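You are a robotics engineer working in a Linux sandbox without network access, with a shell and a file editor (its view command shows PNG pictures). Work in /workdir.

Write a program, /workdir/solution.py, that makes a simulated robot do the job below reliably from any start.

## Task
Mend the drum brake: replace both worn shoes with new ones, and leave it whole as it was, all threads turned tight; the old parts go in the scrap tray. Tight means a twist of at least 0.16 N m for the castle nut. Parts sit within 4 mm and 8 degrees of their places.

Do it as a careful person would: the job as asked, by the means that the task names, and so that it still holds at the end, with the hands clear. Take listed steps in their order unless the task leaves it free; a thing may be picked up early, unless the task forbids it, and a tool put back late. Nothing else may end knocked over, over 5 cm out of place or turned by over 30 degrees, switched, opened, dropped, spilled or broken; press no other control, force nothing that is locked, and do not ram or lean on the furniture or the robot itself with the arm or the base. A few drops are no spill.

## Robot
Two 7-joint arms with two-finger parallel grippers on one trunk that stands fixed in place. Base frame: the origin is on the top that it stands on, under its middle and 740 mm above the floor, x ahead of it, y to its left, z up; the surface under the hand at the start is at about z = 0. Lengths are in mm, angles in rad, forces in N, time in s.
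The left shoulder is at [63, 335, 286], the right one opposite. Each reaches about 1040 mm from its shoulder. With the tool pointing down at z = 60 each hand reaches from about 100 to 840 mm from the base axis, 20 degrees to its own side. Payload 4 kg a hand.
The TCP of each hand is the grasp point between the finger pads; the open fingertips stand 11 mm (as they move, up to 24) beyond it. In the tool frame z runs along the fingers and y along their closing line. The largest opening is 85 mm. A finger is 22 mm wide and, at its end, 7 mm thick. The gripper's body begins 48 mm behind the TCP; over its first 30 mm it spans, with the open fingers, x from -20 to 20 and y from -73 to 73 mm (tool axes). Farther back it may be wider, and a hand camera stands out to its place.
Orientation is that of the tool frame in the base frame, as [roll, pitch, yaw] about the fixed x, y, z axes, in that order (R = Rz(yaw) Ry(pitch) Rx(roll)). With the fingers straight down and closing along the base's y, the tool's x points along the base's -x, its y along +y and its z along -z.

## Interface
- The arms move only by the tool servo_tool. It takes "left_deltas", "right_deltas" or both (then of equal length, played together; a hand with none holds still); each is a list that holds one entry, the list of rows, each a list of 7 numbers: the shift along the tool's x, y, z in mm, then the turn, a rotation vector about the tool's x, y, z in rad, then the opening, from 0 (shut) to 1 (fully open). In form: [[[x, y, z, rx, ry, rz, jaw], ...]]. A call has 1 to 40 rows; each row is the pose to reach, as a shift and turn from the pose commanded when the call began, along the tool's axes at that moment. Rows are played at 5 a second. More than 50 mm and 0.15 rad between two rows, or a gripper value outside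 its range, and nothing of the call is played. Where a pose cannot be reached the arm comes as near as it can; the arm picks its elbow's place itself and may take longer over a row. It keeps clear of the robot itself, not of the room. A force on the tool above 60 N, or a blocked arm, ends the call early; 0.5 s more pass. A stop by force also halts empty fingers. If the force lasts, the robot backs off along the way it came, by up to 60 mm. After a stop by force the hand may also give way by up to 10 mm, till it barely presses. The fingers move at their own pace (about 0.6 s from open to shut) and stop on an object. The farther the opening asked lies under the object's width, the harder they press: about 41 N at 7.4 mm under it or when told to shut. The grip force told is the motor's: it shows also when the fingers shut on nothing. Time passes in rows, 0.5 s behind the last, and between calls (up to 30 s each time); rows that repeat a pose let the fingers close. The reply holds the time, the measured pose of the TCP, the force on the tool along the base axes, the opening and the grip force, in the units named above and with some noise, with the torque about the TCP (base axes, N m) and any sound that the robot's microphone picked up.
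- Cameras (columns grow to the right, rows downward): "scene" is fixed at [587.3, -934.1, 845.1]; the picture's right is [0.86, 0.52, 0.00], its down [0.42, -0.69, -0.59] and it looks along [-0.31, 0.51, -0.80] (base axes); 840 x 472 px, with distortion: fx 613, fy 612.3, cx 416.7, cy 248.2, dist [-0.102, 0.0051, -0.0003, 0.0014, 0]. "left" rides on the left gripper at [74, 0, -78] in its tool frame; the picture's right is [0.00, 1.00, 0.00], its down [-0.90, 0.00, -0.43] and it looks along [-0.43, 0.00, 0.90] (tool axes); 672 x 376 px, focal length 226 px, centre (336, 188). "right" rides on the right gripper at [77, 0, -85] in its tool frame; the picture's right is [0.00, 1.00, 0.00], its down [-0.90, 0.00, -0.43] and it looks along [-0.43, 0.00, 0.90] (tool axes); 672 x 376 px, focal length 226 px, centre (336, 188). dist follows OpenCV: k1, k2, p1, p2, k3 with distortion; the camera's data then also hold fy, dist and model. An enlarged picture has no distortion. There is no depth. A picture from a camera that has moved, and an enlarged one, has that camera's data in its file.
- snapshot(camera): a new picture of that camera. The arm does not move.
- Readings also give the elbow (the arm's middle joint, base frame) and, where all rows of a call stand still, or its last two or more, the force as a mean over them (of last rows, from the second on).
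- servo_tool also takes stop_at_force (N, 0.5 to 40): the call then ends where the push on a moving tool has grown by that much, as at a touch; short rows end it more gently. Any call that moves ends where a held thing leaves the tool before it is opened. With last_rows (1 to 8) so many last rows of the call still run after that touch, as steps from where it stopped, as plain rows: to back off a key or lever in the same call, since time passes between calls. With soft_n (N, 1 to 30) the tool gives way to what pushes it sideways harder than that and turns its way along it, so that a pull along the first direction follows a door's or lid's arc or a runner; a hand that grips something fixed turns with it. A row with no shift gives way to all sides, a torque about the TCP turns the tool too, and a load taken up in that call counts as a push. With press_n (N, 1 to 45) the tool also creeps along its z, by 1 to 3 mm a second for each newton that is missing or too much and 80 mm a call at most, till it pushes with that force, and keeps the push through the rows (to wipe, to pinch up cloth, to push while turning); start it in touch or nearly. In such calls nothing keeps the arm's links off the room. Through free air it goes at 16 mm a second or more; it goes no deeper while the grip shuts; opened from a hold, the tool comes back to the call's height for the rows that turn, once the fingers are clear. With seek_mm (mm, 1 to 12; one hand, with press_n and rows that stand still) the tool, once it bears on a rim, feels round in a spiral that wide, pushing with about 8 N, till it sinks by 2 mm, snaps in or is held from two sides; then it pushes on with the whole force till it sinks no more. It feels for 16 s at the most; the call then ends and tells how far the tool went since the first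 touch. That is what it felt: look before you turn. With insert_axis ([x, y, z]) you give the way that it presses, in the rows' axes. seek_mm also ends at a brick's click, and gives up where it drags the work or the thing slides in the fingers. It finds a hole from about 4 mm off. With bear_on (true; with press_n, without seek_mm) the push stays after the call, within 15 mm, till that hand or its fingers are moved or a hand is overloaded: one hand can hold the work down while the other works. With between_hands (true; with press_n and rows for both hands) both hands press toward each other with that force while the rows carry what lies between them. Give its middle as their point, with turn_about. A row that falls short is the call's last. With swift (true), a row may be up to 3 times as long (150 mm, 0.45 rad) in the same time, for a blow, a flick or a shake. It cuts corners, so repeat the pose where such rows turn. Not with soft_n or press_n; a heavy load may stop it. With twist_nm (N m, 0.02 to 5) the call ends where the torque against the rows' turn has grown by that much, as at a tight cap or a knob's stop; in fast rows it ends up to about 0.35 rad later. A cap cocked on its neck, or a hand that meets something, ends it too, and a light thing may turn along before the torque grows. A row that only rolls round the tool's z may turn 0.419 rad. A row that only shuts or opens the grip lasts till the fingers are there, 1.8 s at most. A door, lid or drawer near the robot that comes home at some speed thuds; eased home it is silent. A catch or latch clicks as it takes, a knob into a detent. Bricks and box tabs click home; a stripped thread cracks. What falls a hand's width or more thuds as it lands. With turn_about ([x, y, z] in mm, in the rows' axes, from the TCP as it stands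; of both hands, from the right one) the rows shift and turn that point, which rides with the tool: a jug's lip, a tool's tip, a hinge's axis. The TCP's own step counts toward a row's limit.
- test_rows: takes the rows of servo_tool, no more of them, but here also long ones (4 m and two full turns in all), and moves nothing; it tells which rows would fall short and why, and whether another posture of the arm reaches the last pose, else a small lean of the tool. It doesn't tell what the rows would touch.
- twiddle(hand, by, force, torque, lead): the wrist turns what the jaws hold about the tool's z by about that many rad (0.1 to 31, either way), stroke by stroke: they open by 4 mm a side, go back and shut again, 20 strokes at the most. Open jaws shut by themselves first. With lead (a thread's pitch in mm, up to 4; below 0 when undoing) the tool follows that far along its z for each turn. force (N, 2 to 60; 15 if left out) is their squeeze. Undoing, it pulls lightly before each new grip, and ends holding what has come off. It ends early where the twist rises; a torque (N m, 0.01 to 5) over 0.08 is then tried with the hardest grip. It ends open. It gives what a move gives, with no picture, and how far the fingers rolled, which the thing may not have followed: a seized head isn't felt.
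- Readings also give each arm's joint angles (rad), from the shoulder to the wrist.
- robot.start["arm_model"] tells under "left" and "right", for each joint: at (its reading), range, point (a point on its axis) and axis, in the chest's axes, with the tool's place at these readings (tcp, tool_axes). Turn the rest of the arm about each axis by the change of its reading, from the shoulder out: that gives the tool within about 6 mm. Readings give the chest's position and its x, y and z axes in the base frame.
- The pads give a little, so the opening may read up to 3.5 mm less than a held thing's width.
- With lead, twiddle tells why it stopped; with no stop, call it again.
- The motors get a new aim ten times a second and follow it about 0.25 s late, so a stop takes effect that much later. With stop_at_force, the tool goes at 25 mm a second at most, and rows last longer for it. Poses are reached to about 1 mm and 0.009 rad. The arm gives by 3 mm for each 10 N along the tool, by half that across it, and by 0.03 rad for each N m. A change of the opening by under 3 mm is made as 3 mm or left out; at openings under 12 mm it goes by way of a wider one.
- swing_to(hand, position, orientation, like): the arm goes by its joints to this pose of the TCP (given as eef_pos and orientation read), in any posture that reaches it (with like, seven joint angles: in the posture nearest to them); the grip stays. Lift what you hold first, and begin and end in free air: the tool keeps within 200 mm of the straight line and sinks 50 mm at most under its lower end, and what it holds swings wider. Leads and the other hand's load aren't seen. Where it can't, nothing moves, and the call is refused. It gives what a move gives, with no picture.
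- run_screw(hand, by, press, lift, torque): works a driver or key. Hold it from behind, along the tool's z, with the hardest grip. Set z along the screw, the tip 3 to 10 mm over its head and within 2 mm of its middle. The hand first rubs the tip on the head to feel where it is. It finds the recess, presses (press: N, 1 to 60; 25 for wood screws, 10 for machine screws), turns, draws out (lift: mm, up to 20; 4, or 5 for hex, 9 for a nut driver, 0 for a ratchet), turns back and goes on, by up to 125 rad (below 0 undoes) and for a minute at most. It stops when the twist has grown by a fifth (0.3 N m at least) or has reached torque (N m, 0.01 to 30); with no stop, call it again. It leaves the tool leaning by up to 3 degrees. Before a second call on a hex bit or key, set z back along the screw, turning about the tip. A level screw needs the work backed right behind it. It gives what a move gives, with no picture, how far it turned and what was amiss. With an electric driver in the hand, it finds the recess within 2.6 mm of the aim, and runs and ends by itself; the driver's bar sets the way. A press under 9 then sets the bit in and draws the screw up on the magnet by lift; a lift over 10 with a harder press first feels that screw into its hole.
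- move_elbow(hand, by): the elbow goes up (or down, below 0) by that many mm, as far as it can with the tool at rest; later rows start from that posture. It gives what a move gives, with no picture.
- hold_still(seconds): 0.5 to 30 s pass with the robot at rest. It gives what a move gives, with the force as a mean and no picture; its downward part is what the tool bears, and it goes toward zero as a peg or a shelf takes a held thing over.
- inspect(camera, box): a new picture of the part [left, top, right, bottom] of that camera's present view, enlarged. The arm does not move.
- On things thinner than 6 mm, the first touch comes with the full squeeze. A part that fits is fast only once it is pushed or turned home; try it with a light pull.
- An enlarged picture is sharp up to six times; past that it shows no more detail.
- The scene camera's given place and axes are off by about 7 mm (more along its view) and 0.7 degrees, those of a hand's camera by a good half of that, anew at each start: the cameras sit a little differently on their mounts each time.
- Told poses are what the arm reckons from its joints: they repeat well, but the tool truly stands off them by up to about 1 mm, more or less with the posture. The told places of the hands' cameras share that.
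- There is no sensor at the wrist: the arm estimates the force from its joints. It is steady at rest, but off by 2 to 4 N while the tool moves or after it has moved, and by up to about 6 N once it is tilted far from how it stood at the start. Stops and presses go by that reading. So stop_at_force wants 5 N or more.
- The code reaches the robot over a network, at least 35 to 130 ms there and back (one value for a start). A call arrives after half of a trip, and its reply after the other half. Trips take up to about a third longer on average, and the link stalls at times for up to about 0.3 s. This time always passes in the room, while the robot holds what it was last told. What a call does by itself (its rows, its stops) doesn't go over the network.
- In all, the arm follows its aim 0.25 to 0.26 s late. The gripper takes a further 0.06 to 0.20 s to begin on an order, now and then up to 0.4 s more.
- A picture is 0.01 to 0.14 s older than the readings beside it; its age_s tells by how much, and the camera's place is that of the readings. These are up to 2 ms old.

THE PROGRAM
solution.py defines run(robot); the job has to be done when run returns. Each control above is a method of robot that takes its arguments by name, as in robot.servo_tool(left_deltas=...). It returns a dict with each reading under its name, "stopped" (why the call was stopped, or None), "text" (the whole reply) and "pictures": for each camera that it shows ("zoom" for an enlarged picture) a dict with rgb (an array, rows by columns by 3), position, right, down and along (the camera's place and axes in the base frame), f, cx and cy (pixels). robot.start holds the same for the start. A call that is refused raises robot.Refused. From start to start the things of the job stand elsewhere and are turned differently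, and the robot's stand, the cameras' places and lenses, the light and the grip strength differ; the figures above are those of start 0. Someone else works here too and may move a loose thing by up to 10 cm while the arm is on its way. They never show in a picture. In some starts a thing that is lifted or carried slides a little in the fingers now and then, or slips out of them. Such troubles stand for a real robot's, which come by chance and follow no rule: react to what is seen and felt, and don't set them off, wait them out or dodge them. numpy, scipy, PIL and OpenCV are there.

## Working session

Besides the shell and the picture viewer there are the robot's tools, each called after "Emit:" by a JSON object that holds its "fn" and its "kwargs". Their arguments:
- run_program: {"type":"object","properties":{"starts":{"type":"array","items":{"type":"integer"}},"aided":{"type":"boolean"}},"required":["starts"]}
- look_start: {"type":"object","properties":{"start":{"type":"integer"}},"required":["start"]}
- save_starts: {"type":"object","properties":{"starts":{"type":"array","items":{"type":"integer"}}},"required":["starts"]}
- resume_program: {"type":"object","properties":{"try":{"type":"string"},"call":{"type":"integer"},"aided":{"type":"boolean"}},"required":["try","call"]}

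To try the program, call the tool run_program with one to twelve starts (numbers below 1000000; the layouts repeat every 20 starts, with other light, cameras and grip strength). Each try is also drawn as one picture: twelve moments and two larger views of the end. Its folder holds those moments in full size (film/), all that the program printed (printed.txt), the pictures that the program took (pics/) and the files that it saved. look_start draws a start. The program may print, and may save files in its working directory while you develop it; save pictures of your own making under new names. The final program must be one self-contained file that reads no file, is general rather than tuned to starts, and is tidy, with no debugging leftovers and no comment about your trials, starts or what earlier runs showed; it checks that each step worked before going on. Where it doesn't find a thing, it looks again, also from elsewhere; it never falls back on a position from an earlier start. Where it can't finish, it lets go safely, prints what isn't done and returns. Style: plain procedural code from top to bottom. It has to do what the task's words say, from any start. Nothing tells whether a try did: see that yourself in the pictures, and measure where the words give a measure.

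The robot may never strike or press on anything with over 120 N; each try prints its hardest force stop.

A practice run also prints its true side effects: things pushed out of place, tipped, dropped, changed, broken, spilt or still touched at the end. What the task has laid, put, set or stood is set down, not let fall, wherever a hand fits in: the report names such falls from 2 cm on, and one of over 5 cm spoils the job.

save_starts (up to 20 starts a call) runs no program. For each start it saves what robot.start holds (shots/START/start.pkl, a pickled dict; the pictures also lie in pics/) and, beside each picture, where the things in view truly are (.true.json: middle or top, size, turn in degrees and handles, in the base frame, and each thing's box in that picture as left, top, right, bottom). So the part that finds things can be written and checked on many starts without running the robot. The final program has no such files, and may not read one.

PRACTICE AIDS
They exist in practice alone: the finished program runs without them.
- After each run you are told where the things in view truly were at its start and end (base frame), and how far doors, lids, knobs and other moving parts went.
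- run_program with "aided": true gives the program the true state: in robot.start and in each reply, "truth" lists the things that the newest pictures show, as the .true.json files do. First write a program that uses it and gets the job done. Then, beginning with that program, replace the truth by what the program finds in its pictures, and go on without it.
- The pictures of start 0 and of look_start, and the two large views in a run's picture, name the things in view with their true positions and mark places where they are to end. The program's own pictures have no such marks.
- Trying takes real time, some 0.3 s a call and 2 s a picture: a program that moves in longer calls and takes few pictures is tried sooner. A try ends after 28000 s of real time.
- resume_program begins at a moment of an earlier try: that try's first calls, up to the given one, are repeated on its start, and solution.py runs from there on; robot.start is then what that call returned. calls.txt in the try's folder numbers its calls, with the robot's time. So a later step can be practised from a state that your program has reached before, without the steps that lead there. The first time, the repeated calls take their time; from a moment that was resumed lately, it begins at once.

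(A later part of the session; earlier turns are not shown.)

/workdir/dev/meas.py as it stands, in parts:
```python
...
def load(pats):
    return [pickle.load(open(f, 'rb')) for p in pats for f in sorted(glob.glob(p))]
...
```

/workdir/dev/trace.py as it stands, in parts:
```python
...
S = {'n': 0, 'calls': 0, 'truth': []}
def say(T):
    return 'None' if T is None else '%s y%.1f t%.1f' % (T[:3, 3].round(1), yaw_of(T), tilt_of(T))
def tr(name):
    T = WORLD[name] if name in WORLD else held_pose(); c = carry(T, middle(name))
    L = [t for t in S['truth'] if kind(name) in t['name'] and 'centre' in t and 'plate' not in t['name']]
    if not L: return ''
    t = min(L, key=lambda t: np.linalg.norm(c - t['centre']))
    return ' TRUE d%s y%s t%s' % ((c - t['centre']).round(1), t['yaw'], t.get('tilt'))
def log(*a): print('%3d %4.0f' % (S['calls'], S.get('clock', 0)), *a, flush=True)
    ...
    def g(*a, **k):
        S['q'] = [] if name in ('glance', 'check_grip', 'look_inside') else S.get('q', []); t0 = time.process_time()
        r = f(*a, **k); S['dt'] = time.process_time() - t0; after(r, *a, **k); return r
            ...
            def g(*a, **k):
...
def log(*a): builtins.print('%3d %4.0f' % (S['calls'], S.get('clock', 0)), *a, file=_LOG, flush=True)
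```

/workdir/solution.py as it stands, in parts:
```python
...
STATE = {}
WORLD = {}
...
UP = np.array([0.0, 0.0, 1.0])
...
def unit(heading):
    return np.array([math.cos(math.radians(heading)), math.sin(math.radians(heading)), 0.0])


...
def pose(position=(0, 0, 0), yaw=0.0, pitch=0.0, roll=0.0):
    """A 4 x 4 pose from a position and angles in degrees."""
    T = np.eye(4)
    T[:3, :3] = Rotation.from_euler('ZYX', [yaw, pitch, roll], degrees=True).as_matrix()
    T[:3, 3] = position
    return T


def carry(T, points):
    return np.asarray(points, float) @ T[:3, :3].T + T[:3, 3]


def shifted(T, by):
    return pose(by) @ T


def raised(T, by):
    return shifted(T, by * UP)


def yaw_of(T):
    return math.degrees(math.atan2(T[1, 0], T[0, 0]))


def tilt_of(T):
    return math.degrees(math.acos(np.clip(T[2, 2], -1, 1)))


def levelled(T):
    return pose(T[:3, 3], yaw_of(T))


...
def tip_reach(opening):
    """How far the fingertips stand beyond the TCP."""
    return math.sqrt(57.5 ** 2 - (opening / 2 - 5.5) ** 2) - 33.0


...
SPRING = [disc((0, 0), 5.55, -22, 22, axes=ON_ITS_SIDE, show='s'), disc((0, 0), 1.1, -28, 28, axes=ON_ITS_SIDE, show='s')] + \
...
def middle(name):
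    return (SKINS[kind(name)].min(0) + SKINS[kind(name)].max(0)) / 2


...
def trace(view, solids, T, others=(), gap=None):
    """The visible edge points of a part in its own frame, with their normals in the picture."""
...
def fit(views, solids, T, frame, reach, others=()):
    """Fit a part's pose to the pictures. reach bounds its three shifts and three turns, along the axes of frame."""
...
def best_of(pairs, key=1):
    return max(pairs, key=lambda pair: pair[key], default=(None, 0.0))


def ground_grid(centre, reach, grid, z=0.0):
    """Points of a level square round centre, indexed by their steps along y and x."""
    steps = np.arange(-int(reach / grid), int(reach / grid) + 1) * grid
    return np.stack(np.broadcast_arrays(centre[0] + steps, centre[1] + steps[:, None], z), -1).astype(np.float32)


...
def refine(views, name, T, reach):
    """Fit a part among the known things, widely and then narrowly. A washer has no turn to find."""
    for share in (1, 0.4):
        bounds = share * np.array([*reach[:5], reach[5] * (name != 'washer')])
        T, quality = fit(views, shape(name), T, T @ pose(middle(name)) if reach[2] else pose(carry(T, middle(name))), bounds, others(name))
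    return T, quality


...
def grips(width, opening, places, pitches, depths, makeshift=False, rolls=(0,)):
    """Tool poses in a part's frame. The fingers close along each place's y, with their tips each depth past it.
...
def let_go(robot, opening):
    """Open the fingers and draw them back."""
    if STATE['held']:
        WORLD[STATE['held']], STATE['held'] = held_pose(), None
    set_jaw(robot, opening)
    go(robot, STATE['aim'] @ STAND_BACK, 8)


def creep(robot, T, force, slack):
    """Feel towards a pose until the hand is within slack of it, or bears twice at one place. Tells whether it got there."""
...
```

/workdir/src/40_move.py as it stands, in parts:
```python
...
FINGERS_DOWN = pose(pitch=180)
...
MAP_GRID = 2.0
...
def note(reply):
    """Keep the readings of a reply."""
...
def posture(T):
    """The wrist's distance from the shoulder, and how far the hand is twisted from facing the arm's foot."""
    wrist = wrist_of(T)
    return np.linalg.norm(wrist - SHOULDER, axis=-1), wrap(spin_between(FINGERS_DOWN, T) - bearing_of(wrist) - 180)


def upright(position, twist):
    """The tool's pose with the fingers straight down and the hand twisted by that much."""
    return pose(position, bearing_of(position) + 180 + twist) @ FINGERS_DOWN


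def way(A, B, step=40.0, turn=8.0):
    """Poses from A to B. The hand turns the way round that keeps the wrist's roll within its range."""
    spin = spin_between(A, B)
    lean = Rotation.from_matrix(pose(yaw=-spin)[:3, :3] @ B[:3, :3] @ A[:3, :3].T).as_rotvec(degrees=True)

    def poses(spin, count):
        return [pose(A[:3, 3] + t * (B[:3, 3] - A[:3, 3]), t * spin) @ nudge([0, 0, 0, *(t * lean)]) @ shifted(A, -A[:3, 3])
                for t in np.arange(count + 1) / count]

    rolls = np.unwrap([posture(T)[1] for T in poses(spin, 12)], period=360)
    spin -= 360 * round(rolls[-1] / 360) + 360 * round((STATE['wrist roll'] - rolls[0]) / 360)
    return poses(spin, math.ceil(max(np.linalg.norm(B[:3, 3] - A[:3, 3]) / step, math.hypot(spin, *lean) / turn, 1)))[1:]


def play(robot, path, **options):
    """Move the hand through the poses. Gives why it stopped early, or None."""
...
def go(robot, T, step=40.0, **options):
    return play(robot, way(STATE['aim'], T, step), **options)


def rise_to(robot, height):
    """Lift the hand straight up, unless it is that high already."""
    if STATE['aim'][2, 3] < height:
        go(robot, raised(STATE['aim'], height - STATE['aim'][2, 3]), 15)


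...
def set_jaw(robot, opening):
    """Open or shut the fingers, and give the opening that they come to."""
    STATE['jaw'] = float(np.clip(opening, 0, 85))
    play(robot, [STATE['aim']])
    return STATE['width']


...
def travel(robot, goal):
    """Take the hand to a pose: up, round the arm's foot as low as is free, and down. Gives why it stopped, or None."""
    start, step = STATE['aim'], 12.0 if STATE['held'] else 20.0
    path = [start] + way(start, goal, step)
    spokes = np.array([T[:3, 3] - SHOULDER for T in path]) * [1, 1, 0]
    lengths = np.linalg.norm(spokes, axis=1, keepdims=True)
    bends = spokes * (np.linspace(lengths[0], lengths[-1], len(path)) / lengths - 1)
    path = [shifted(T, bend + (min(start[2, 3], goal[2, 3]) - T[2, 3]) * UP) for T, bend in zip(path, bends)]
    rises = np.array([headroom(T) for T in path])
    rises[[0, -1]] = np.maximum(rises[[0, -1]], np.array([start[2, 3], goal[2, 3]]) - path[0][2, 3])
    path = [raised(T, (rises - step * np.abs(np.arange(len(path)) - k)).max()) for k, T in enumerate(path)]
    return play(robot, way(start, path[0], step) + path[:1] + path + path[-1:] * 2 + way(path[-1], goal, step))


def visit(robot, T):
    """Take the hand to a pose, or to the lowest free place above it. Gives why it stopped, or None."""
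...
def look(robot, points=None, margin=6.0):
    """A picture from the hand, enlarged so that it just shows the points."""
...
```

```bash
cd /workdir; for s in 118 119; do echo == $s; grep -v "plan.*NONE\|  grip \|  bring [-0-9]\|twiddle\|row 1'" runs/025_start$s/log.txt | cut -c1-190 | awk '!/glance .* True/ || /spring/' | head -75; done; sed -n 215,223p runs/025_start117/calls.txt | cut -c1-200
```

```text
== 118
 23   43 calibrate 0.79 [ 296.8 -396.4    0. ] y45.2 t0.0 [-4.9  1.4  4.6]
 23   43 survey tray [ 158.7 -139.2    0. ] y135.1 t0.0 first new shoe [ 515.5 -524.2    0. ] y-177.9 t0.0 second new shoe [ 182.2 -524.5    0. ] y38.6 t0.0
 23   43 plan nut to [ 392.8 -492.4    0.4] y120.0 t0.0 G [-0. -0. 26.] [ 0.  0. -1.]  post [291.   1.] [374.  -4.] tight 3.2 2.8 7s
 30  153     elbow [196.2, -691.0, 454.1] [ -67.   67. -110.  134.   60.   88.  175.]
 36  302   take nut True w 24.1 z 164
 46  321 plan washer to [ 392.8 -300.4    0.1] y60.0 t0.0 G [ 0. -0. 25.] [-0.  0. -1.]  post [288.   1.] [338.  -5.] tight 4.1 4.1 5s
 53  343   take washer True w 29.5 z 164
 62  360 plan drum to [ 344.8 -624.4   -0.1] y60.0 t0.0 G [-0. -0. 61.] [ 0.  0. -1.]  post [279.  10.] [418.   1.] tight 0.1 0.0 0s
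 70  380   DROP drum ('after', 48.320701702360125) [ 297.  -396.6  103.8] y99.0 t0.1 rel [  0.  -0. 131.]
 72  383   take drum False w 0.0 z 172
 74  386   glance drum False [ 296.7 -396.5  111.5] y99.5 t0.2 q 0.18 0.17 0.20 0.22 v16  TRUE d[-0.4 -0.5 64.7] y-43.0 t0
 83  406     fits [ 296.5 -396.9   47.4] y29.5 t0.1 1.19 | [ 296.5 -396.9   47.4] y29.4 t0.1 1.09 | [ 296.5 -396.9   47.4] y-42.7 t0.0 1.07 |
 88  438   HUNT drum [ 297. -397.  139.] True [ 297.3 -397.    48.6] y101.1 t0.1 .90 0.90 0.67 0.68 v22 25s  TRUE d[ 0.3 -0.9  1.8] y-43.0 t0
 89  438   ** hunt drum v17 OK [297.0, -396.0, 74.0] -43.0 0
 89  438 plan drum to [ 344.8 -624.4   -0.1] y60.0 t0.0 G [-0. -0. 61.] [ 0.  0. -1.]  post [280.  -3.] [418. -14.] tight 0.1 0.0 0s
 97  461   take drum True w 39.6 z 175
109  485 inside q 0.81 0.65 0.87 0.73 v26 [-1.3, -0.5, -0.4] [0.0, -0.6, 0.2] [0.2, 0.5, -0.1] [-0.1, 0.8, -0.3]
109  485 plan first spring to [ 320.8 -204.4    5.8] y180.0 t0.0 G [-15.   4.  23.] [ 0.24 -0.19 -0.95]  post [321.  -4.] [375. -20.] tight 5.2 1.9 3s
111  493   glance first spring True [ 275.6 -417.6   66. ] y134.9 t0.0 q 0.81 0.81 0.83 0.84 v27  TRUE d[-0.4 -0.6  0. ] y-45.0 t0
117  508   take first spring True w 11.9 z 152
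118  510   DROP first spring ('after', 89.046905448478) [ 298.6 -380.2  143.6] y143.6 t9.1 rel [  2.  16. 144.]
119  512   bring inf F [ 0.9 -2.4  1.2]
121  515   glance first spring False [ 298.5 -380.2  143.5] y143.4 t9.1 q 0.04 0.05 0.04 0.06 v28  TRUE d[-19.5  -5.2  77.5] y-45.0 t0
131  538     fits [ 208.  -453.7    8.6] y1.3 t11.7 1.11 | [ 207.9 -453.7    8.3] y-178.8 t26.8 1.10 | [ 207.9 -453.7    8.4] y-178.8 t24.2 1.04 |
135  564   HUNT first spring [ 298. -380.  144.] True [ 207.5 -452.4    8.1] y1.4 t10.0 .46 0.47 0.62 0.62 v34 20s  TRUE d[-0.5 -0.4  0.1] y1.0 t173
136  564   ** hunt first spring v29 OK [208.0, -452.0, 8.0] 1.0 173
136  564 plan second new shoe to [ 596.7 -466.1    0.4] y90.0 t0.0 G [56. -4. 36.] [ 0.    0.16 -0.99]  post [287.  -6.] [597.   8.] tight 1.7 0.0 1s
143  589   take second new shoe True w 10.4 z 77
145  598     elbow [374.0, -498.0, 509.9] [-27.  58. -42.  70.  36.  74. -16.]
156  620   glance first spring True [ 207.1 -452.6    8.1] y1.3 t10.0 q 0.79 0.80 0.83 0.83 v38  TRUE d[-0.9 -0.6  0.1] y1.0 t173
156  620 plan first spring to [ 224.8 -540.4    5.8] y-60.0 t0.0 G [ 9. -5. 23.] [-0.    0.19 -0.98]  post [269.  63.] [281.  -8.] tight 2.9 0.4 4s
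158  627   glance first spring True [ 207.1 -452.4    8.1] y1.5 t10.0 q 0.82 0.82 0.83 0.83 v39  TRUE d[-0.9 -0.4  0.1] y1.0 t173
163  640   take first spring True w 11.2 z 81
171  656   glance first spring True [ 223.5 -542.3    5.8] y-60.2 t0.0 q 0.85 0.85 0.82 0.84 v41  TRUE d[-0.5 -0.3 -0.2] y-60.0 t180
171  656 plan second spring to [ 320.8 -204.4    5.8] y0.0 t0.0 G [13.  6. 22.] [-0.24 -0.25 -0.94]  post [394. -40.] [373. -20.] tight 3.5 1.9 3s
173  664   glance second spring True [ 318.1 -375.4   66. ] y-44.9 t0.0 q 0.64 0.63 0.76 0.75 v42  TRUE d[ 0.1 -0.4  0. ] y-45.0 t0
179  679   DROP second spring ('after', 51.87850623726104) [ 318.2 -375.1  125. ] y-44.8 t15.1 rel [ 21.  21. 125.]
180  681   take second spring False w 0.0 z 147
182  684   glance second spring False [ 318.2 -375.1  125. ] y-44.8 t15.1 q 0.21 0.21 0.22 0.21 v43  TRUE d[ 9.2  4.9 73. ] y-45.0 t180
190  702     fits [ 308.7 -381.4   53.1] y-44.5 t24.0 1.16 | [ 308.8 -380.8   54.1] y135.0 t18.6 1.16 | [ 308.7 -381.3   53.5] y-44.5 t29.0 1.06 |
194  728   HUNT second spring [ 318. -375.  125.] True [ 308.7 -381.1   51.3] y135.8 t0.0 .62 0.62 0.60 0.58 v49 19s  TRUE d[-0.3 -1.1 -0.7] y-45.0 t180
195  728   ** hunt second spring v44 OK [309.0, -380.0, 52.0] -45.0 180
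195  728 plan first worn shoe to [ 464.7 -742.1    0.4] y90.0 t0.0 G [56. -7. 35.] [ 0.    0.31 -0.95]  post [289.  35.] [621.  35.] tight 2.1 0.0 1s
202  750   take first worn shoe True w 10.8 z 110
204  759     elbow [373.9, -488.0, 517.0] [-26.  56.  21.  65.  -6.  75.  42.]
211  768 replan [ 399.6 -761.2    0.4] y30.0 t0.0
214  774     elbow [345.9, -571.9, 478.0] [-39.  63.  27.  52. -26.  89.   0.]
224  793   glance second spring False [ 308.7 -381.1   51.3] y135.8 t0.0 q 0.12 0.12 0.41 0.41 v54  TRUE d[-6.3  0.9  0.3] y-57.0 t179
233  813     fits [ 314.6 -382.6   53.7] y-56.4 t29.1 1.13 | [ 314.4 -382.6   52.5] y123.1 t10.7 1.12 | [ 314.6 -382.5   53.7] y-56.7 t13.2 1.09 |
237  847   HUNT second spring [ 309. -381.   51.] True [ 314.5 -382.5   51.3] y-57.1 t0.0 .48 0.50 0.48 0.48 v60 27s  TRUE d[-0.5 -0.5  0.3] y-57.0 t179
238  847   ** hunt second spring v55 OK [315.0, -382.0, 51.0] -57.0 179
238  847 plan second spring to [ 320.8 -204.4    5.8] y30.0 t0.0 G [-24.   4.  22.] [-0.   -0.17 -0.98] mk post [304. -57.] [271.   5.] tight 3.6 0.6 3s
240  856   glance second spring True [ 314.5 -382.7   51.3] y-57.1 t0.0 q 0.78 0.78 0.78 0.79 v61  TRUE d[-0.5 -0.7  0.3] y-57.0 t179
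245  870     ! stopped in row 17 (right hand): the held thing left the tool; the commanded pose is now th [] [304.7, -360.6, 120.2]
246  873   take second spring False w 0.0 z 156
249  878   glance second spring False [ 314.5 -382.3  133.8] y-57.0 t9.8 q 0.11 0.11 0.11 0.12 v62  TRUE d[-0.5  6.7 81.8] y-61.0 t148
262  909     fits [ 315.9 -390.6   54.1] y-60.0 t38.9 1.12 | [ 315.8 -390.5   54.2] y120.3 t17.4 1.06 | [ 315.9 -390.5   55.3] y120.5 t14.5 0.95 |
266  935   HUNT second spring [ 315. -382.  134.] True [ 315.6 -389.8   53.2] y-60.8 t35.0 .39 0.39 0.37 0.37 v68 19s  TRUE d[ 0.6 -0.8  1.2] y-61.0 t148
267  935   ** hunt second spring v63 OK [315.0, -389.0, 52.0] -61.0 148
== 119
 23   43 calibrate 0.81 [ 297.4 -396.1   -0. ] y45.0 t0.0 [-0.5  0.7 -6.7]
 23   43 survey tray [ 160.3 -138.7    0. ] y135.4 t0.0 first new shoe [ 356.9 -499.8    0. ] y-65.5 t0.0 second new shoe [ 498.1 -622.3   -0. ] y99.7 t0.0
 23   43 plan nut to [ 249.4 -552.1    0.4] y30.0 t0.0 G [-0. -0. 26.] [ 0.  0. -1.]  post [292.   1.] [296. -10.] tight 3.2 2.8 5s
 30  152     elbow [189.0, -693.0, 454.9] [ -68.   67. -110.  135.   60.   87.  175.]
 36  302   take nut True w 24.0 z 164
 37  305   DROP nut ('after', 64.91346722946624) [ 288.6 -460.3  112.2] y-3.9 t0.5 rel [ -9. -64. 120.]
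 38  306   bring inf F [ 1.3  2.3 -1.3]
 40  309   glance nut False [ 288.3 -460.5  113.1] y-3.9 t0.5 q 0.15 0.16 0.15 0.15 v10  TRUE d[ -7.6 -29.4  32.7] y47.0 t0
 48  327     fits [ 350.3 -535.1   30.5] y-14.1 t79.0 0.93 | [ 350.3 -535.4   28.4] y-27.3 t78.9 0.92 | [ 385.5 -519.7   27.1] y34.4 t69.2 0.90 |
 56  362   HUNT nut [ 288. -460.  121.] False [ 288.3 -460.5  113.1] y-3.9 t0.5 .00 0.00 0.10 0.10 v18 22s  TRUE d[ -7.6 -29.4  32.7] y47.0 t0
 57  362   ** hunt nut v11 MISSED [296.0, -431.0, 88.0] 47.0 0
 59  374     elbow [332.0, -68.0, 473.1] [  46.   63.  122.  132.  -49.   92. -176.]
 60  375     !  ['right hand out of reach, approached as far as the arm can: row 3 (row 3: joint 6, 7 at its end (1 is at the shoulder); short by 1.0 mm and 0.052 rad)'] [307.8, -383.2, 171.
 74  417   ** repaired [ 295.9 -431.4   80.3] y47.1 t0.6  TRUE d[-0.1 -0.5 -0.1] y47.0 t0
 74  417 plan nut to [ 249.4 -552.1    0.4] y90.0 t0.0 G [-0. -0. 26.] [ 0.  0. -1.]  post [289. -79.] [296. -10.] tight 4.6 2.8 4s
 77  443     !  ['right hand out of reach, approached as far as the arm can: row 17 (row 17: joint 6, 7 at its end (1 is at the shoulder); short by 1.0 mm and 0.122 rad)'] [300.9, -403.7, 18
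 77  443     elbow [438.9, -155.9, 344.9] [  27.   81.  141.  131.  -46.  117. -175.]
 89  482   take nut True w 24.0 z 147
 97  498 plan washer to [ 465.4 -516.1    0.1] y30.0 t0.0 G [ 0. -0. 25.] [-0.  0. -1.]  post [288.   1.] [449.  -5.] tight 4.1 4.1 5s
104  520   take washer True w 29.7 z 163
113  538 plan drum to [ 345.4 -648.1   -0.1] y60.0 t0.0 G [-0. -0. 61.] [ 0.  0. -1.]  post [279.  10.] [436.   3.] tight 0.1 0.0 0s
121  560   take drum True w 39.6 z 172
132  584 inside q 0.82 0.72 0.87 0.69 v32 [-0.0, -0.0, 0.1] [0.7, -0.2, 0.2] [-0.4, 0.1, 0.1] [-0.8, 0.3, 0.1]
132  584 plan first spring to [ 477.4 -708.1    5.8] y180.0 t0.0 G [-15.   6.  22.] [ 0.24 -0.25 -0.94]  post [318.   1.] [634.  37.] tight 5.2 1.9 3s
134  592   glance first spring True [ 275.8 -417.2   66. ] y135.1 t0.0 q 0.74 0.74 0.78 0.79 v33  TRUE d[-0.2 -0.2 -0. ] y-45.0 t0
140  607   take first spring True w 12.0 z 146
141  610   DROP first spring ('after', 106.20894600798654) [ 310.3 -466.5   89.7] y142.3 t12.5 rel [ 13. -70.  90.]
142  611   bring inf F [ 1.3  0.5 -1.5]
144  615   glance first spring False [ 310.3 -466.5   89.7] y142.3 t12.5 q 0.15 0.13 0.19 0.15 v34  TRUE d[ 20.3 -13.5  16.7] y-36.0 t14
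153  635     fits [ 290.1 -453.3   74.1] y143.9 t17.6 1.23 | [ 290.1 -453.3   74.1] y-36.0 t26.2 1.20 | [ 290.1 -453.2   73.5] y144.4 t24.6 1.14 |
157  662   HUNT first spring [ 310. -466.   90.] True [ 290.3 -453.5   72.4] y143.6 t10.2 .62 0.62 0.36 0.36 v40 20s  TRUE d[ 0.3 -0.5 -0.6] y-36.0 t14
158  662   ** hunt first spring v35 OK [290.0, -453.0, 73.0] -36.0 14
158  662 plan first spring to [ 477.4 -708.1    5.8] y150.0 t0.0 G [-9.  0. 24.] [ 0.  0. -1.]  post [324.   1.] [574.  12.] tight 3.3 0.4 4s
160  670   glance first spring True [ 289.9 -453.2   72.4] y143.5 t10.2 q 0.76 0.76 0.83 0.83 v41  TRUE d[-0.1 -0.2 -0.6] y-36.0 t14
165  681   take first spring True w 11.7 z 112
170  695     elbow [234.0, -636.0, 517.1] [-59.  57. -34.  78.  35.  54. -12.]
174  702   glance first spring True [ 477.8 -708.1    5.8] y149.9 t0.0 q 0.76 0.76 0.85 0.85 v43  TRUE d[ 0.8 -0.1 -0.2] y-30.0 t0
174  702 plan second spring to [ 429.4 -768.1    5.8] y-60.0 t0.0 G [15.  6. 22.] [-0.24 -0.25 -0.94]  post [395. -40.] [663.  -9.] tight 3.7 1.9 3s
177  711   glance second spring True [ 318.4 -374.9   66. ] y-44.9 t0.0 q 0.61 0.61 0.80 0.78 v44  TRUE d[ 0.4  0.1 -0. ] y-45.0 t0
183  726   take second spring True w 12.0 z 149
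184  730   DROP second spring ('after', 131.22683705768034) [ 355.6 -458.    95.9] y-47.9 t12.1 rel [ 58. -62.  96.]
185  731   bring inf F [-0.5  2.6 -2.4]
187  735   glance second spring False [ 355.7 -458.    96. ] y-47.9 t12.1 q 0.02 0.02 0.04 0.04 v45  TRUE d[-56.3   1.   90. ] y-150.0 t90
196  754     fits [ 413.1 -458.7    7.7] y29.7 t86.1 1.08 | [ 411.7 -459.2    8.2] y-151.3 t72.7 1.03 | [ 412.9 -459.2    9.9] y-149.1 t92.4 0.95 |
201  782   HUNT second spring [ 356. -458.   96.] True [ 412.1 -459.2    6.4] y29.9 t90.4 .70 0.68 0.43 0.43 v51 20s  TRUE d[ 0.1 -0.2  0.4] y-150.0 t90
202  782   ** hunt second spring v46 OK [412.0, -459.0, 6.0] -150.0 90
209  801   glance second spring False [ 407.1 -450.5    6.4] y29.9 t0.0 q 0.09 0.09 0.09 0.10 v52  TRUE d[ 5.1 -8.5  0.4] y-150.0 t90
217  820     fits [ 404.1 -441.     5.7] y29.9 t86.4 1.10 | [ 403.1 -441.4    6.5] y-148.3 t65.6 1.01 | [ 403.2 -441.5    7.4] y28.7 t67.9 0.91 |
221  855   HUNT second spring [ 407. -450.    6.] True [ 402.1 -441.8    6.2] y29.9 t90.1 .42 0.50 0.45 0.45 v58 29s  TRUE d[0.1 0.2 0.2] y-150.0 t90
222  855   ** hunt second spring v53 OK [402.0, -442.0, 6.0] -150.0 90
229  873   glance second spring False [ 397.1 -433.1    6.2] y29.9 t0.0 q 0.34 0.34 0.33 0.33 v59  TRUE d[ 3.1 -6.1  0.2] y-148.0 t90
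238  894     fits [ 394.7 -427.1    5.5] y-148.3 t89.4 1.15 | [ 395.1 -427.     6. ] y31.1 t74.9 1.05 | [ 394.6 -426.8   10.4] y32.2 t70.8 0.92 |
242  921   HUNT second spring [ 397. -433.    6.] True [ 395.3 -426.9    6.2] y31.9 t89.6 .68 0.65 0.25 0.22 v65 20s  TRUE d[1.3 0.1 0.2] y-148.0 t90
243  921   ** hunt second spring v60 OK [394.0, -427.0, 6.0] -148.0 90
243  921 plan second spring to [ 429.4 -768.1    5.9] y-60.0 t90.0 G [24. 23.  8.] [-0.   -0.94 -0.34] mk post [453.  55.] [599. -10.] tight 4.7 0.4 2s
245  927   glance second spring True [ 394.9 -427.2    6.2] y31.8 t89.6 q 0.75 0.74 0.76 0.76 v66  TRUE d[ 0.9 -0.2  0.2] y-148.0 t90
251  940   take second spring False w 15.9 z 86
253  943   glance second spring False [ 394.9 -427.2    6.2] y31.8 t89.6 q 0.10 0.26 0.69 0.53 v67  TRUE d[ 1.9 -5.2  0.2] y-135.0 t90
261  962     fits [ 394.6 -421.4    6.3] y44.8 t87.3 1.07 | [ 395.  -421.9   11.3] y-135.4 t65.2 0.95 | [ 394.5 -421.4    8.6] y43.2 t66.8 0.89 |
265  989   HUNT second spring [ 395. -427.    6.] True [ 393.9 -421.7    6.7] y45.2 t87.8 .64 0.61 0.37 0.37 v73 21s  TRUE d[0.9 0.3 0.7] y-135.0 t90
266  989   ** hunt second spring v68 OK [393.0, -422.0, 6.0] -135.0 90
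273 1006   glance second spring False [ 386.8 -414.7    6.7] y45.2 t0.0 q 0.18 0.17 0.20 0.18 v74  TRUE d[-6.2  7.3  0.7] y-135.0 t90
282 1026     fits [ 394.7 -421.6    7. ] y44.8 t85.7 1.01 | [ 394.7 -422.2   11.1] y-135.5 t67.7 0.98 | [ 394.1 -423.    10.9] y-135.4 t72.5 0.90 |
286 1060   HUNT second spring [ 387. -415.    7.] True [ 393.9 -422.2    6.3] y-134.9 t90.7 .62 0.61 0.34 0.34 v80 28s  TRUE d[ 0.9 -0.2  0.3] y-135.0 t90
287 1060   ** hunt second spring v75 OK [393.0, -422.0, 6.0] -135.0 90
294 1078   glance second spring False [ 401.  -429.2    6.3] y-134.9 t0.0 q 0.11 0.36 0.37 0.37 v81  TRUE d[-6.   5.8  0.3] y-135.0 t90
304 1100     fits [ 408.6 -434.1    6.2] y44.7 t85.0 1.10 | [ 408.2 -434.5    6.5] y-134.5 t74.3 1.08 | [ 407.1 -435.6    5.3] y-135.3 t28.9 0.85 |
308 1125   HUNT second spring [ 401. -429.    6.] True [ 407.3 -434.8    6.3] y44.7 t89.5 .66 0.64 0.26 0.27 v87 18s  TRUE d[0.3 0.2 0.3] y-135.0 t90
309 1125   ** hunt second spring v82 OK [407.0, -435.0, 6.0] -135.0 90
316 1143   glance second spring False [ 400.2 -427.6    6.3] y44.7 t0.0 q 0.10 0.10 0.10 0.10 v88  TRUE d[ 7.2 -5.6  0.3] y-135.0 t90
326 1165     fits [ 394.3 -422.2   10.4] y43.5 t85.9 0.99 | [ 394.4 -422.1   10.6] y43.4 t84.8 0.93 | [ 394.2 -422.3   10.9] y-135.4 t63.8 0.92 |
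330 1196   HUNT second spring [ 400. -428.    6.] True [ 393.1 -422.1    6.3] y-135.0 t89.6 .40 0.45 0.39 0.39 v94 25s  TRUE d[ 0.1 -0.1  0.3] y-135.0 t90
331 1196   ** hunt second spring v89 OK [393.0, -422.0, 6.0] -135.0 90
338 1215   glance second spring False [ 400.1 -429.2    6.3] y-135.0 t0.0 q 0.11 0.35 0.38 0.39 v95  TRUE d[-5.9  5.8  0.3] y-135.0 t90
347 1236     fits [ 407.7 -434.8    5.5] y45.1 t85.2 1.08 | [ 406.4 -435.4    7.8] y-134.0 t70.2 1.00 | [ 408.  -433.8    9.1] y45.3 t78.1 0.91 |
215 808.8 s inspect
216 811.5 s servo_tool
217 816.1 s servo_tool
218 817.0 s servo_tool
219 818.4 s servo_tool
220 820.2 s servo_tool
221 822.6 s servo_tool
222 825.4 s servo_tool
223 825.5 s inspect
```

```bash
cd /workdir; python3 - <<'E'
def sub(f, a, b):
    s=open(f).read(); assert s.count(a)==1, (f, a, s.count(a)); open(f,'w').write(s.replace(a,b))
f='src/40_move.py'
sub(f,'''def way(A, B, step=40.0, turn=8.0):
    """Poses from A to B. The hand turns the way round that keeps the wrist's roll within its range."""
''','''def lift(T, height, step):
    """Poses from T straight up or down to a height."""
    rise = height - T[2, 3]
    return [raised(T, by) for by in np.linspace(0, rise, int(abs(rise) / step) + 2)[1:]]


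def way(B, step, turn=8.0):
    """Poses from where the hand is to B. It turns the way round that keeps the wrist's roll within its range."""
    A = STATE['aim']
''')
sub(f,"play(robot, way(STATE['aim'], T, step), **options)","play(robot, way(T, step), **options)")
sub(f,"path = [start] + way(start, goal, step)","path = [start] + way(goal, step)")
sub(f,"return play(robot, way(start, path[0], step) + path[:1] + path + path[-1:] * 2 + way(path[-1], goal, step))",
 "return play(robot, lift(start, path[0][2, 3], step) + path[:1] + path + path[-1:] * 2 + lift(path[-1], goal[2, 3], step))")
sub(f,"go(robot, raised(STATE['aim'], height - STATE['aim'][2, 3]), 15)","play(robot, lift(STATE['aim'], height, 15))")
E
cat > dev/mkexp.py <<'E'
# python3 dev/mkexp.py RUN CALL exp.py [more.py]: solution.py that loads the state saved at CALL and calls experiment(robot)
import sys, glob, pickle, base64, zlib, numpy as np
run, call = sys.argv[1], int(sys.argv[2])
files=sorted(glob.glob('/workdir/runs/%s*/s[0-9]*.pkl'%run), key=lambda f:int(f.split('/')[-1][1:-4]))
f=[f for f in files if int(f.split('/')[-1][1:-4])<=call][-1]; print(f)
W,St=pickle.load(open(f,'rb'))
for k in ('inland','heights'): St[k]=St[k].astype(np.float16)
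blob=base64.b85encode(zlib.compress(pickle.dumps((W,St)),9)).decode()
src=''.join(open(f).read() for f in sorted(glob.glob('/workdir/src/*.py')))+open('/workdir/dev/trace.py').read()
for extra in sys.argv[3:]: src+='\n'+open(extra).read()
src+='''
import base64, zlib
W0, SAVED = pickle.loads(zlib.decompress(base64.b85decode(%r)))
S['calls'] = %d
def mend(robot):
    STATE.update({k: v.astype(float) if k in ('inland', 'heights') else v for k, v in SAVED.items()}); WORLD.update(W0)
    note(robot.start); STATE['aim'] = STATE['tool']
    STATE['map'] = ground_grid(STATE['first world']['brake'][:3, 3], 480, MAP_GRID); STATE['first views'] = []
    experiment(robot)
''' % (blob, call)
open('/workdir/solution.py','w').write(src); print(len(src))
E
cat > dev/e9.py <<'E'
def press_flat(robot, name, low):
    T, STATE['jaw'] = WORLD[name], 0.0
    side = np.sign(T[2, 1] * T[2, 2] or 1) * np.sign((T[:3, 1] @ unit(yaw_of(T) + 90)) * T[2, 2] + 1e-9) * unit(yaw_of(T) + 90)
    touch = carry(T, (35, 0, 0)) * [1, 1, 0] - 3 * side + (13.5 + tip_reach(0)) * UP
    at = min((pose(touch, yaw_of(T) + turn) @ FINGERS_DOWN for turn in (90, -90)), key=lambda U: abs(posture(U)[1]))
    visit(robot, at); go(robot, at, 3, stop_at_force=15)
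    s = go(robot, shifted(at, 14 * side + (low - 13.5) * UP), 1.5, stop_at_force=15)
    log('  press', s, 'tip z %.1f' % (STATE['tool'][2, 3] - tip_reach(0)), STATE['force'])
    WORLD[name] = levelled(shifted(T, 7 * side)); let_go(robot, 0)
def quick(robot, name):
    point = carry(WORLD[name], middle(name)); before = WORLD[name]
    visit(robot, upright(point * [1, 1, 0] + 100 * UP, 0) @ pose((-30, 0, 0)))
    v = look(robot, point, 60); L = levelled(before); L[2, 3] = 5.9
    WORLD[name], q = best_of(fit([v], SPRING, L @ pose(roll=r), L, (15, 20, 0, 0, 0, 25)) for r in (0, 45, -45, 90))
    WORLD[name], q = refine([v], name, WORLD[name], (3, 3, 0, 0, 0, 4))
    log('  seen', say(WORLD[name]), 'roll %.0f' % math.degrees(math.atan2(WORLD[name][2, 1], WORLD[name][2, 2])), 'q %.2f' % q, tr(name))
def pick(robot, name, x, depth, pitch=0):
    L = levelled(WORLD[name]); G = min(grips(12, 15.5, [pose((x, 0, 0))], [pitch], [depth]), key=lambda g: abs(posture(L @ g['pose'])[1]))
    at = L @ G['pose']; STATE['jaw'] = 15.5
    visit(robot, at); creep(robot, at, 7, 1); z = STATE['tool'][2, 3] - tip_reach(12) - L[2, 3]
    w = set_jaw(robot, 0); s = go(robot, raised(at, 12), 3); play(robot, [STATE['aim']] * 4)
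    log('PICK x', x, 'depth', depth, 'tip %.1f' % z, 'w', w, 'after', STATE['width'], s)
    return at
def experiment(robot):
    name = 'first spring'; quick(robot, name)
    for x, depth in ((0, 2), (0, -1), (16, 2), (20, 2), (24, 4), (24, 2), (24, 0.5), (28, 4), (28, 2), (33, 4), (37, 4), (-24, 2), (-20, 0.5)):
        at = pick(robot, name, x, depth)
        if x == 33: look(robot, WORLD[name][:3, 3], 50)
        go(robot, raised(at, 0.5), 3); let_go(robot, 15.5); quick(robot, name)
    for k, low in enumerate((4.5, 4.5, 6, 6, 4.5, 4.5, 4.5, 4.5)):
        for _ in range(1 + k % 2):
            at = pick(robot, name, 0, 3); F = pose(WORLD[name][:3, 3], yaw_of(WORLD[name]))
            sign = 1 if posture(F @ pose(roll=45) @ np.linalg.inv(F) @ at)[0] > posture(F @ pose(roll=-45) @ np.linalg.inv(F) @ at)[0] else -1
            T = F @ pose(roll=45 * sign) @ np.linalg.inv(F) @ at
            go(robot, raised(T, 25), 10); go(robot, raised(T, 8), 3); let_go(robot, 15.5); quick(robot, name)
        if tilt_of(WORLD[name]) > 20:
            press_flat(robot, name, low); quick(robot, name)
E
python3 dev/mkexp.py 025_start117 146 dev/e9.py
```

```text
/workdir/runs/025_start117/s146.pkl
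232813
```

Emit:
{"fn": "resume_program", "kwargs": {"try": "025_start117", "call": 146, "aided": true}}

```text
start 117: the program ran to its end; ended at 1159 s after 301 calls; force stops 1, the hardest at 60 N; side effects: none; picture: runs/026_start117/film.png
truly, at the start (base frame, mm): new brake shoe middle [353.0, -561.0, 14.0], turned 165.0 degrees; new brake shoe middle [492.0, -437.0, 14.0], turned -46.0 degrees; brake drum middle [297.0, -396.0, 74.0], turned -45.0 degrees; thick brass washer middle [297.0, -396.0, 104.0], turned -45.0 degrees; castle nut middle [297.0, -396.0, 114.0], turned -45.0 degrees; scrap tray top [159.0, -138.0, 4.0], turned -45.0 degrees; leaflet middle [443.0, -52.0, 133.0], turned -53.0 degrees; cork friction disc middle [658.0, -665.0, 28.0], turned -22.0 degrees; cork friction disc middle [552.0, -771.0, 28.0], turned -36.0 degrees
truly, at the end (base frame, mm): new brake shoe middle [353.0, -561.0, 14.0], turned 165.0 degrees; green return spring middle [272.0, -130.0, 6.0], turned 50.0 degrees; new brake shoe middle [492.0, -437.0, 14.0], turned -46.0 degrees; green return spring middle [318.0, -375.0, 66.0], turned -45.0 degrees; brake drum middle [489.0, -587.0, 27.0], turned -53.0 degrees; thick brass washer middle [442.0, -348.0, 3.0], turned -32.0 degrees; castle nut middle [381.0, -288.0, 8.0], turned -30.0 degrees; worn shoe middle [321.0, -419.0, 59.0], turned -45.0 degrees; worn shoe middle [273.0, -373.0, 59.0], turned 135.0 degrees; scrap tray top [148.0, -129.0, 4.0], turned -42.0 degrees; scrap tray middle [148.0, -129.0, 18.0], turned -42.0 degrees; leaflet middle [443.0, -52.0, 133.0], turned -53.0 degrees
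The brake is mended.
```

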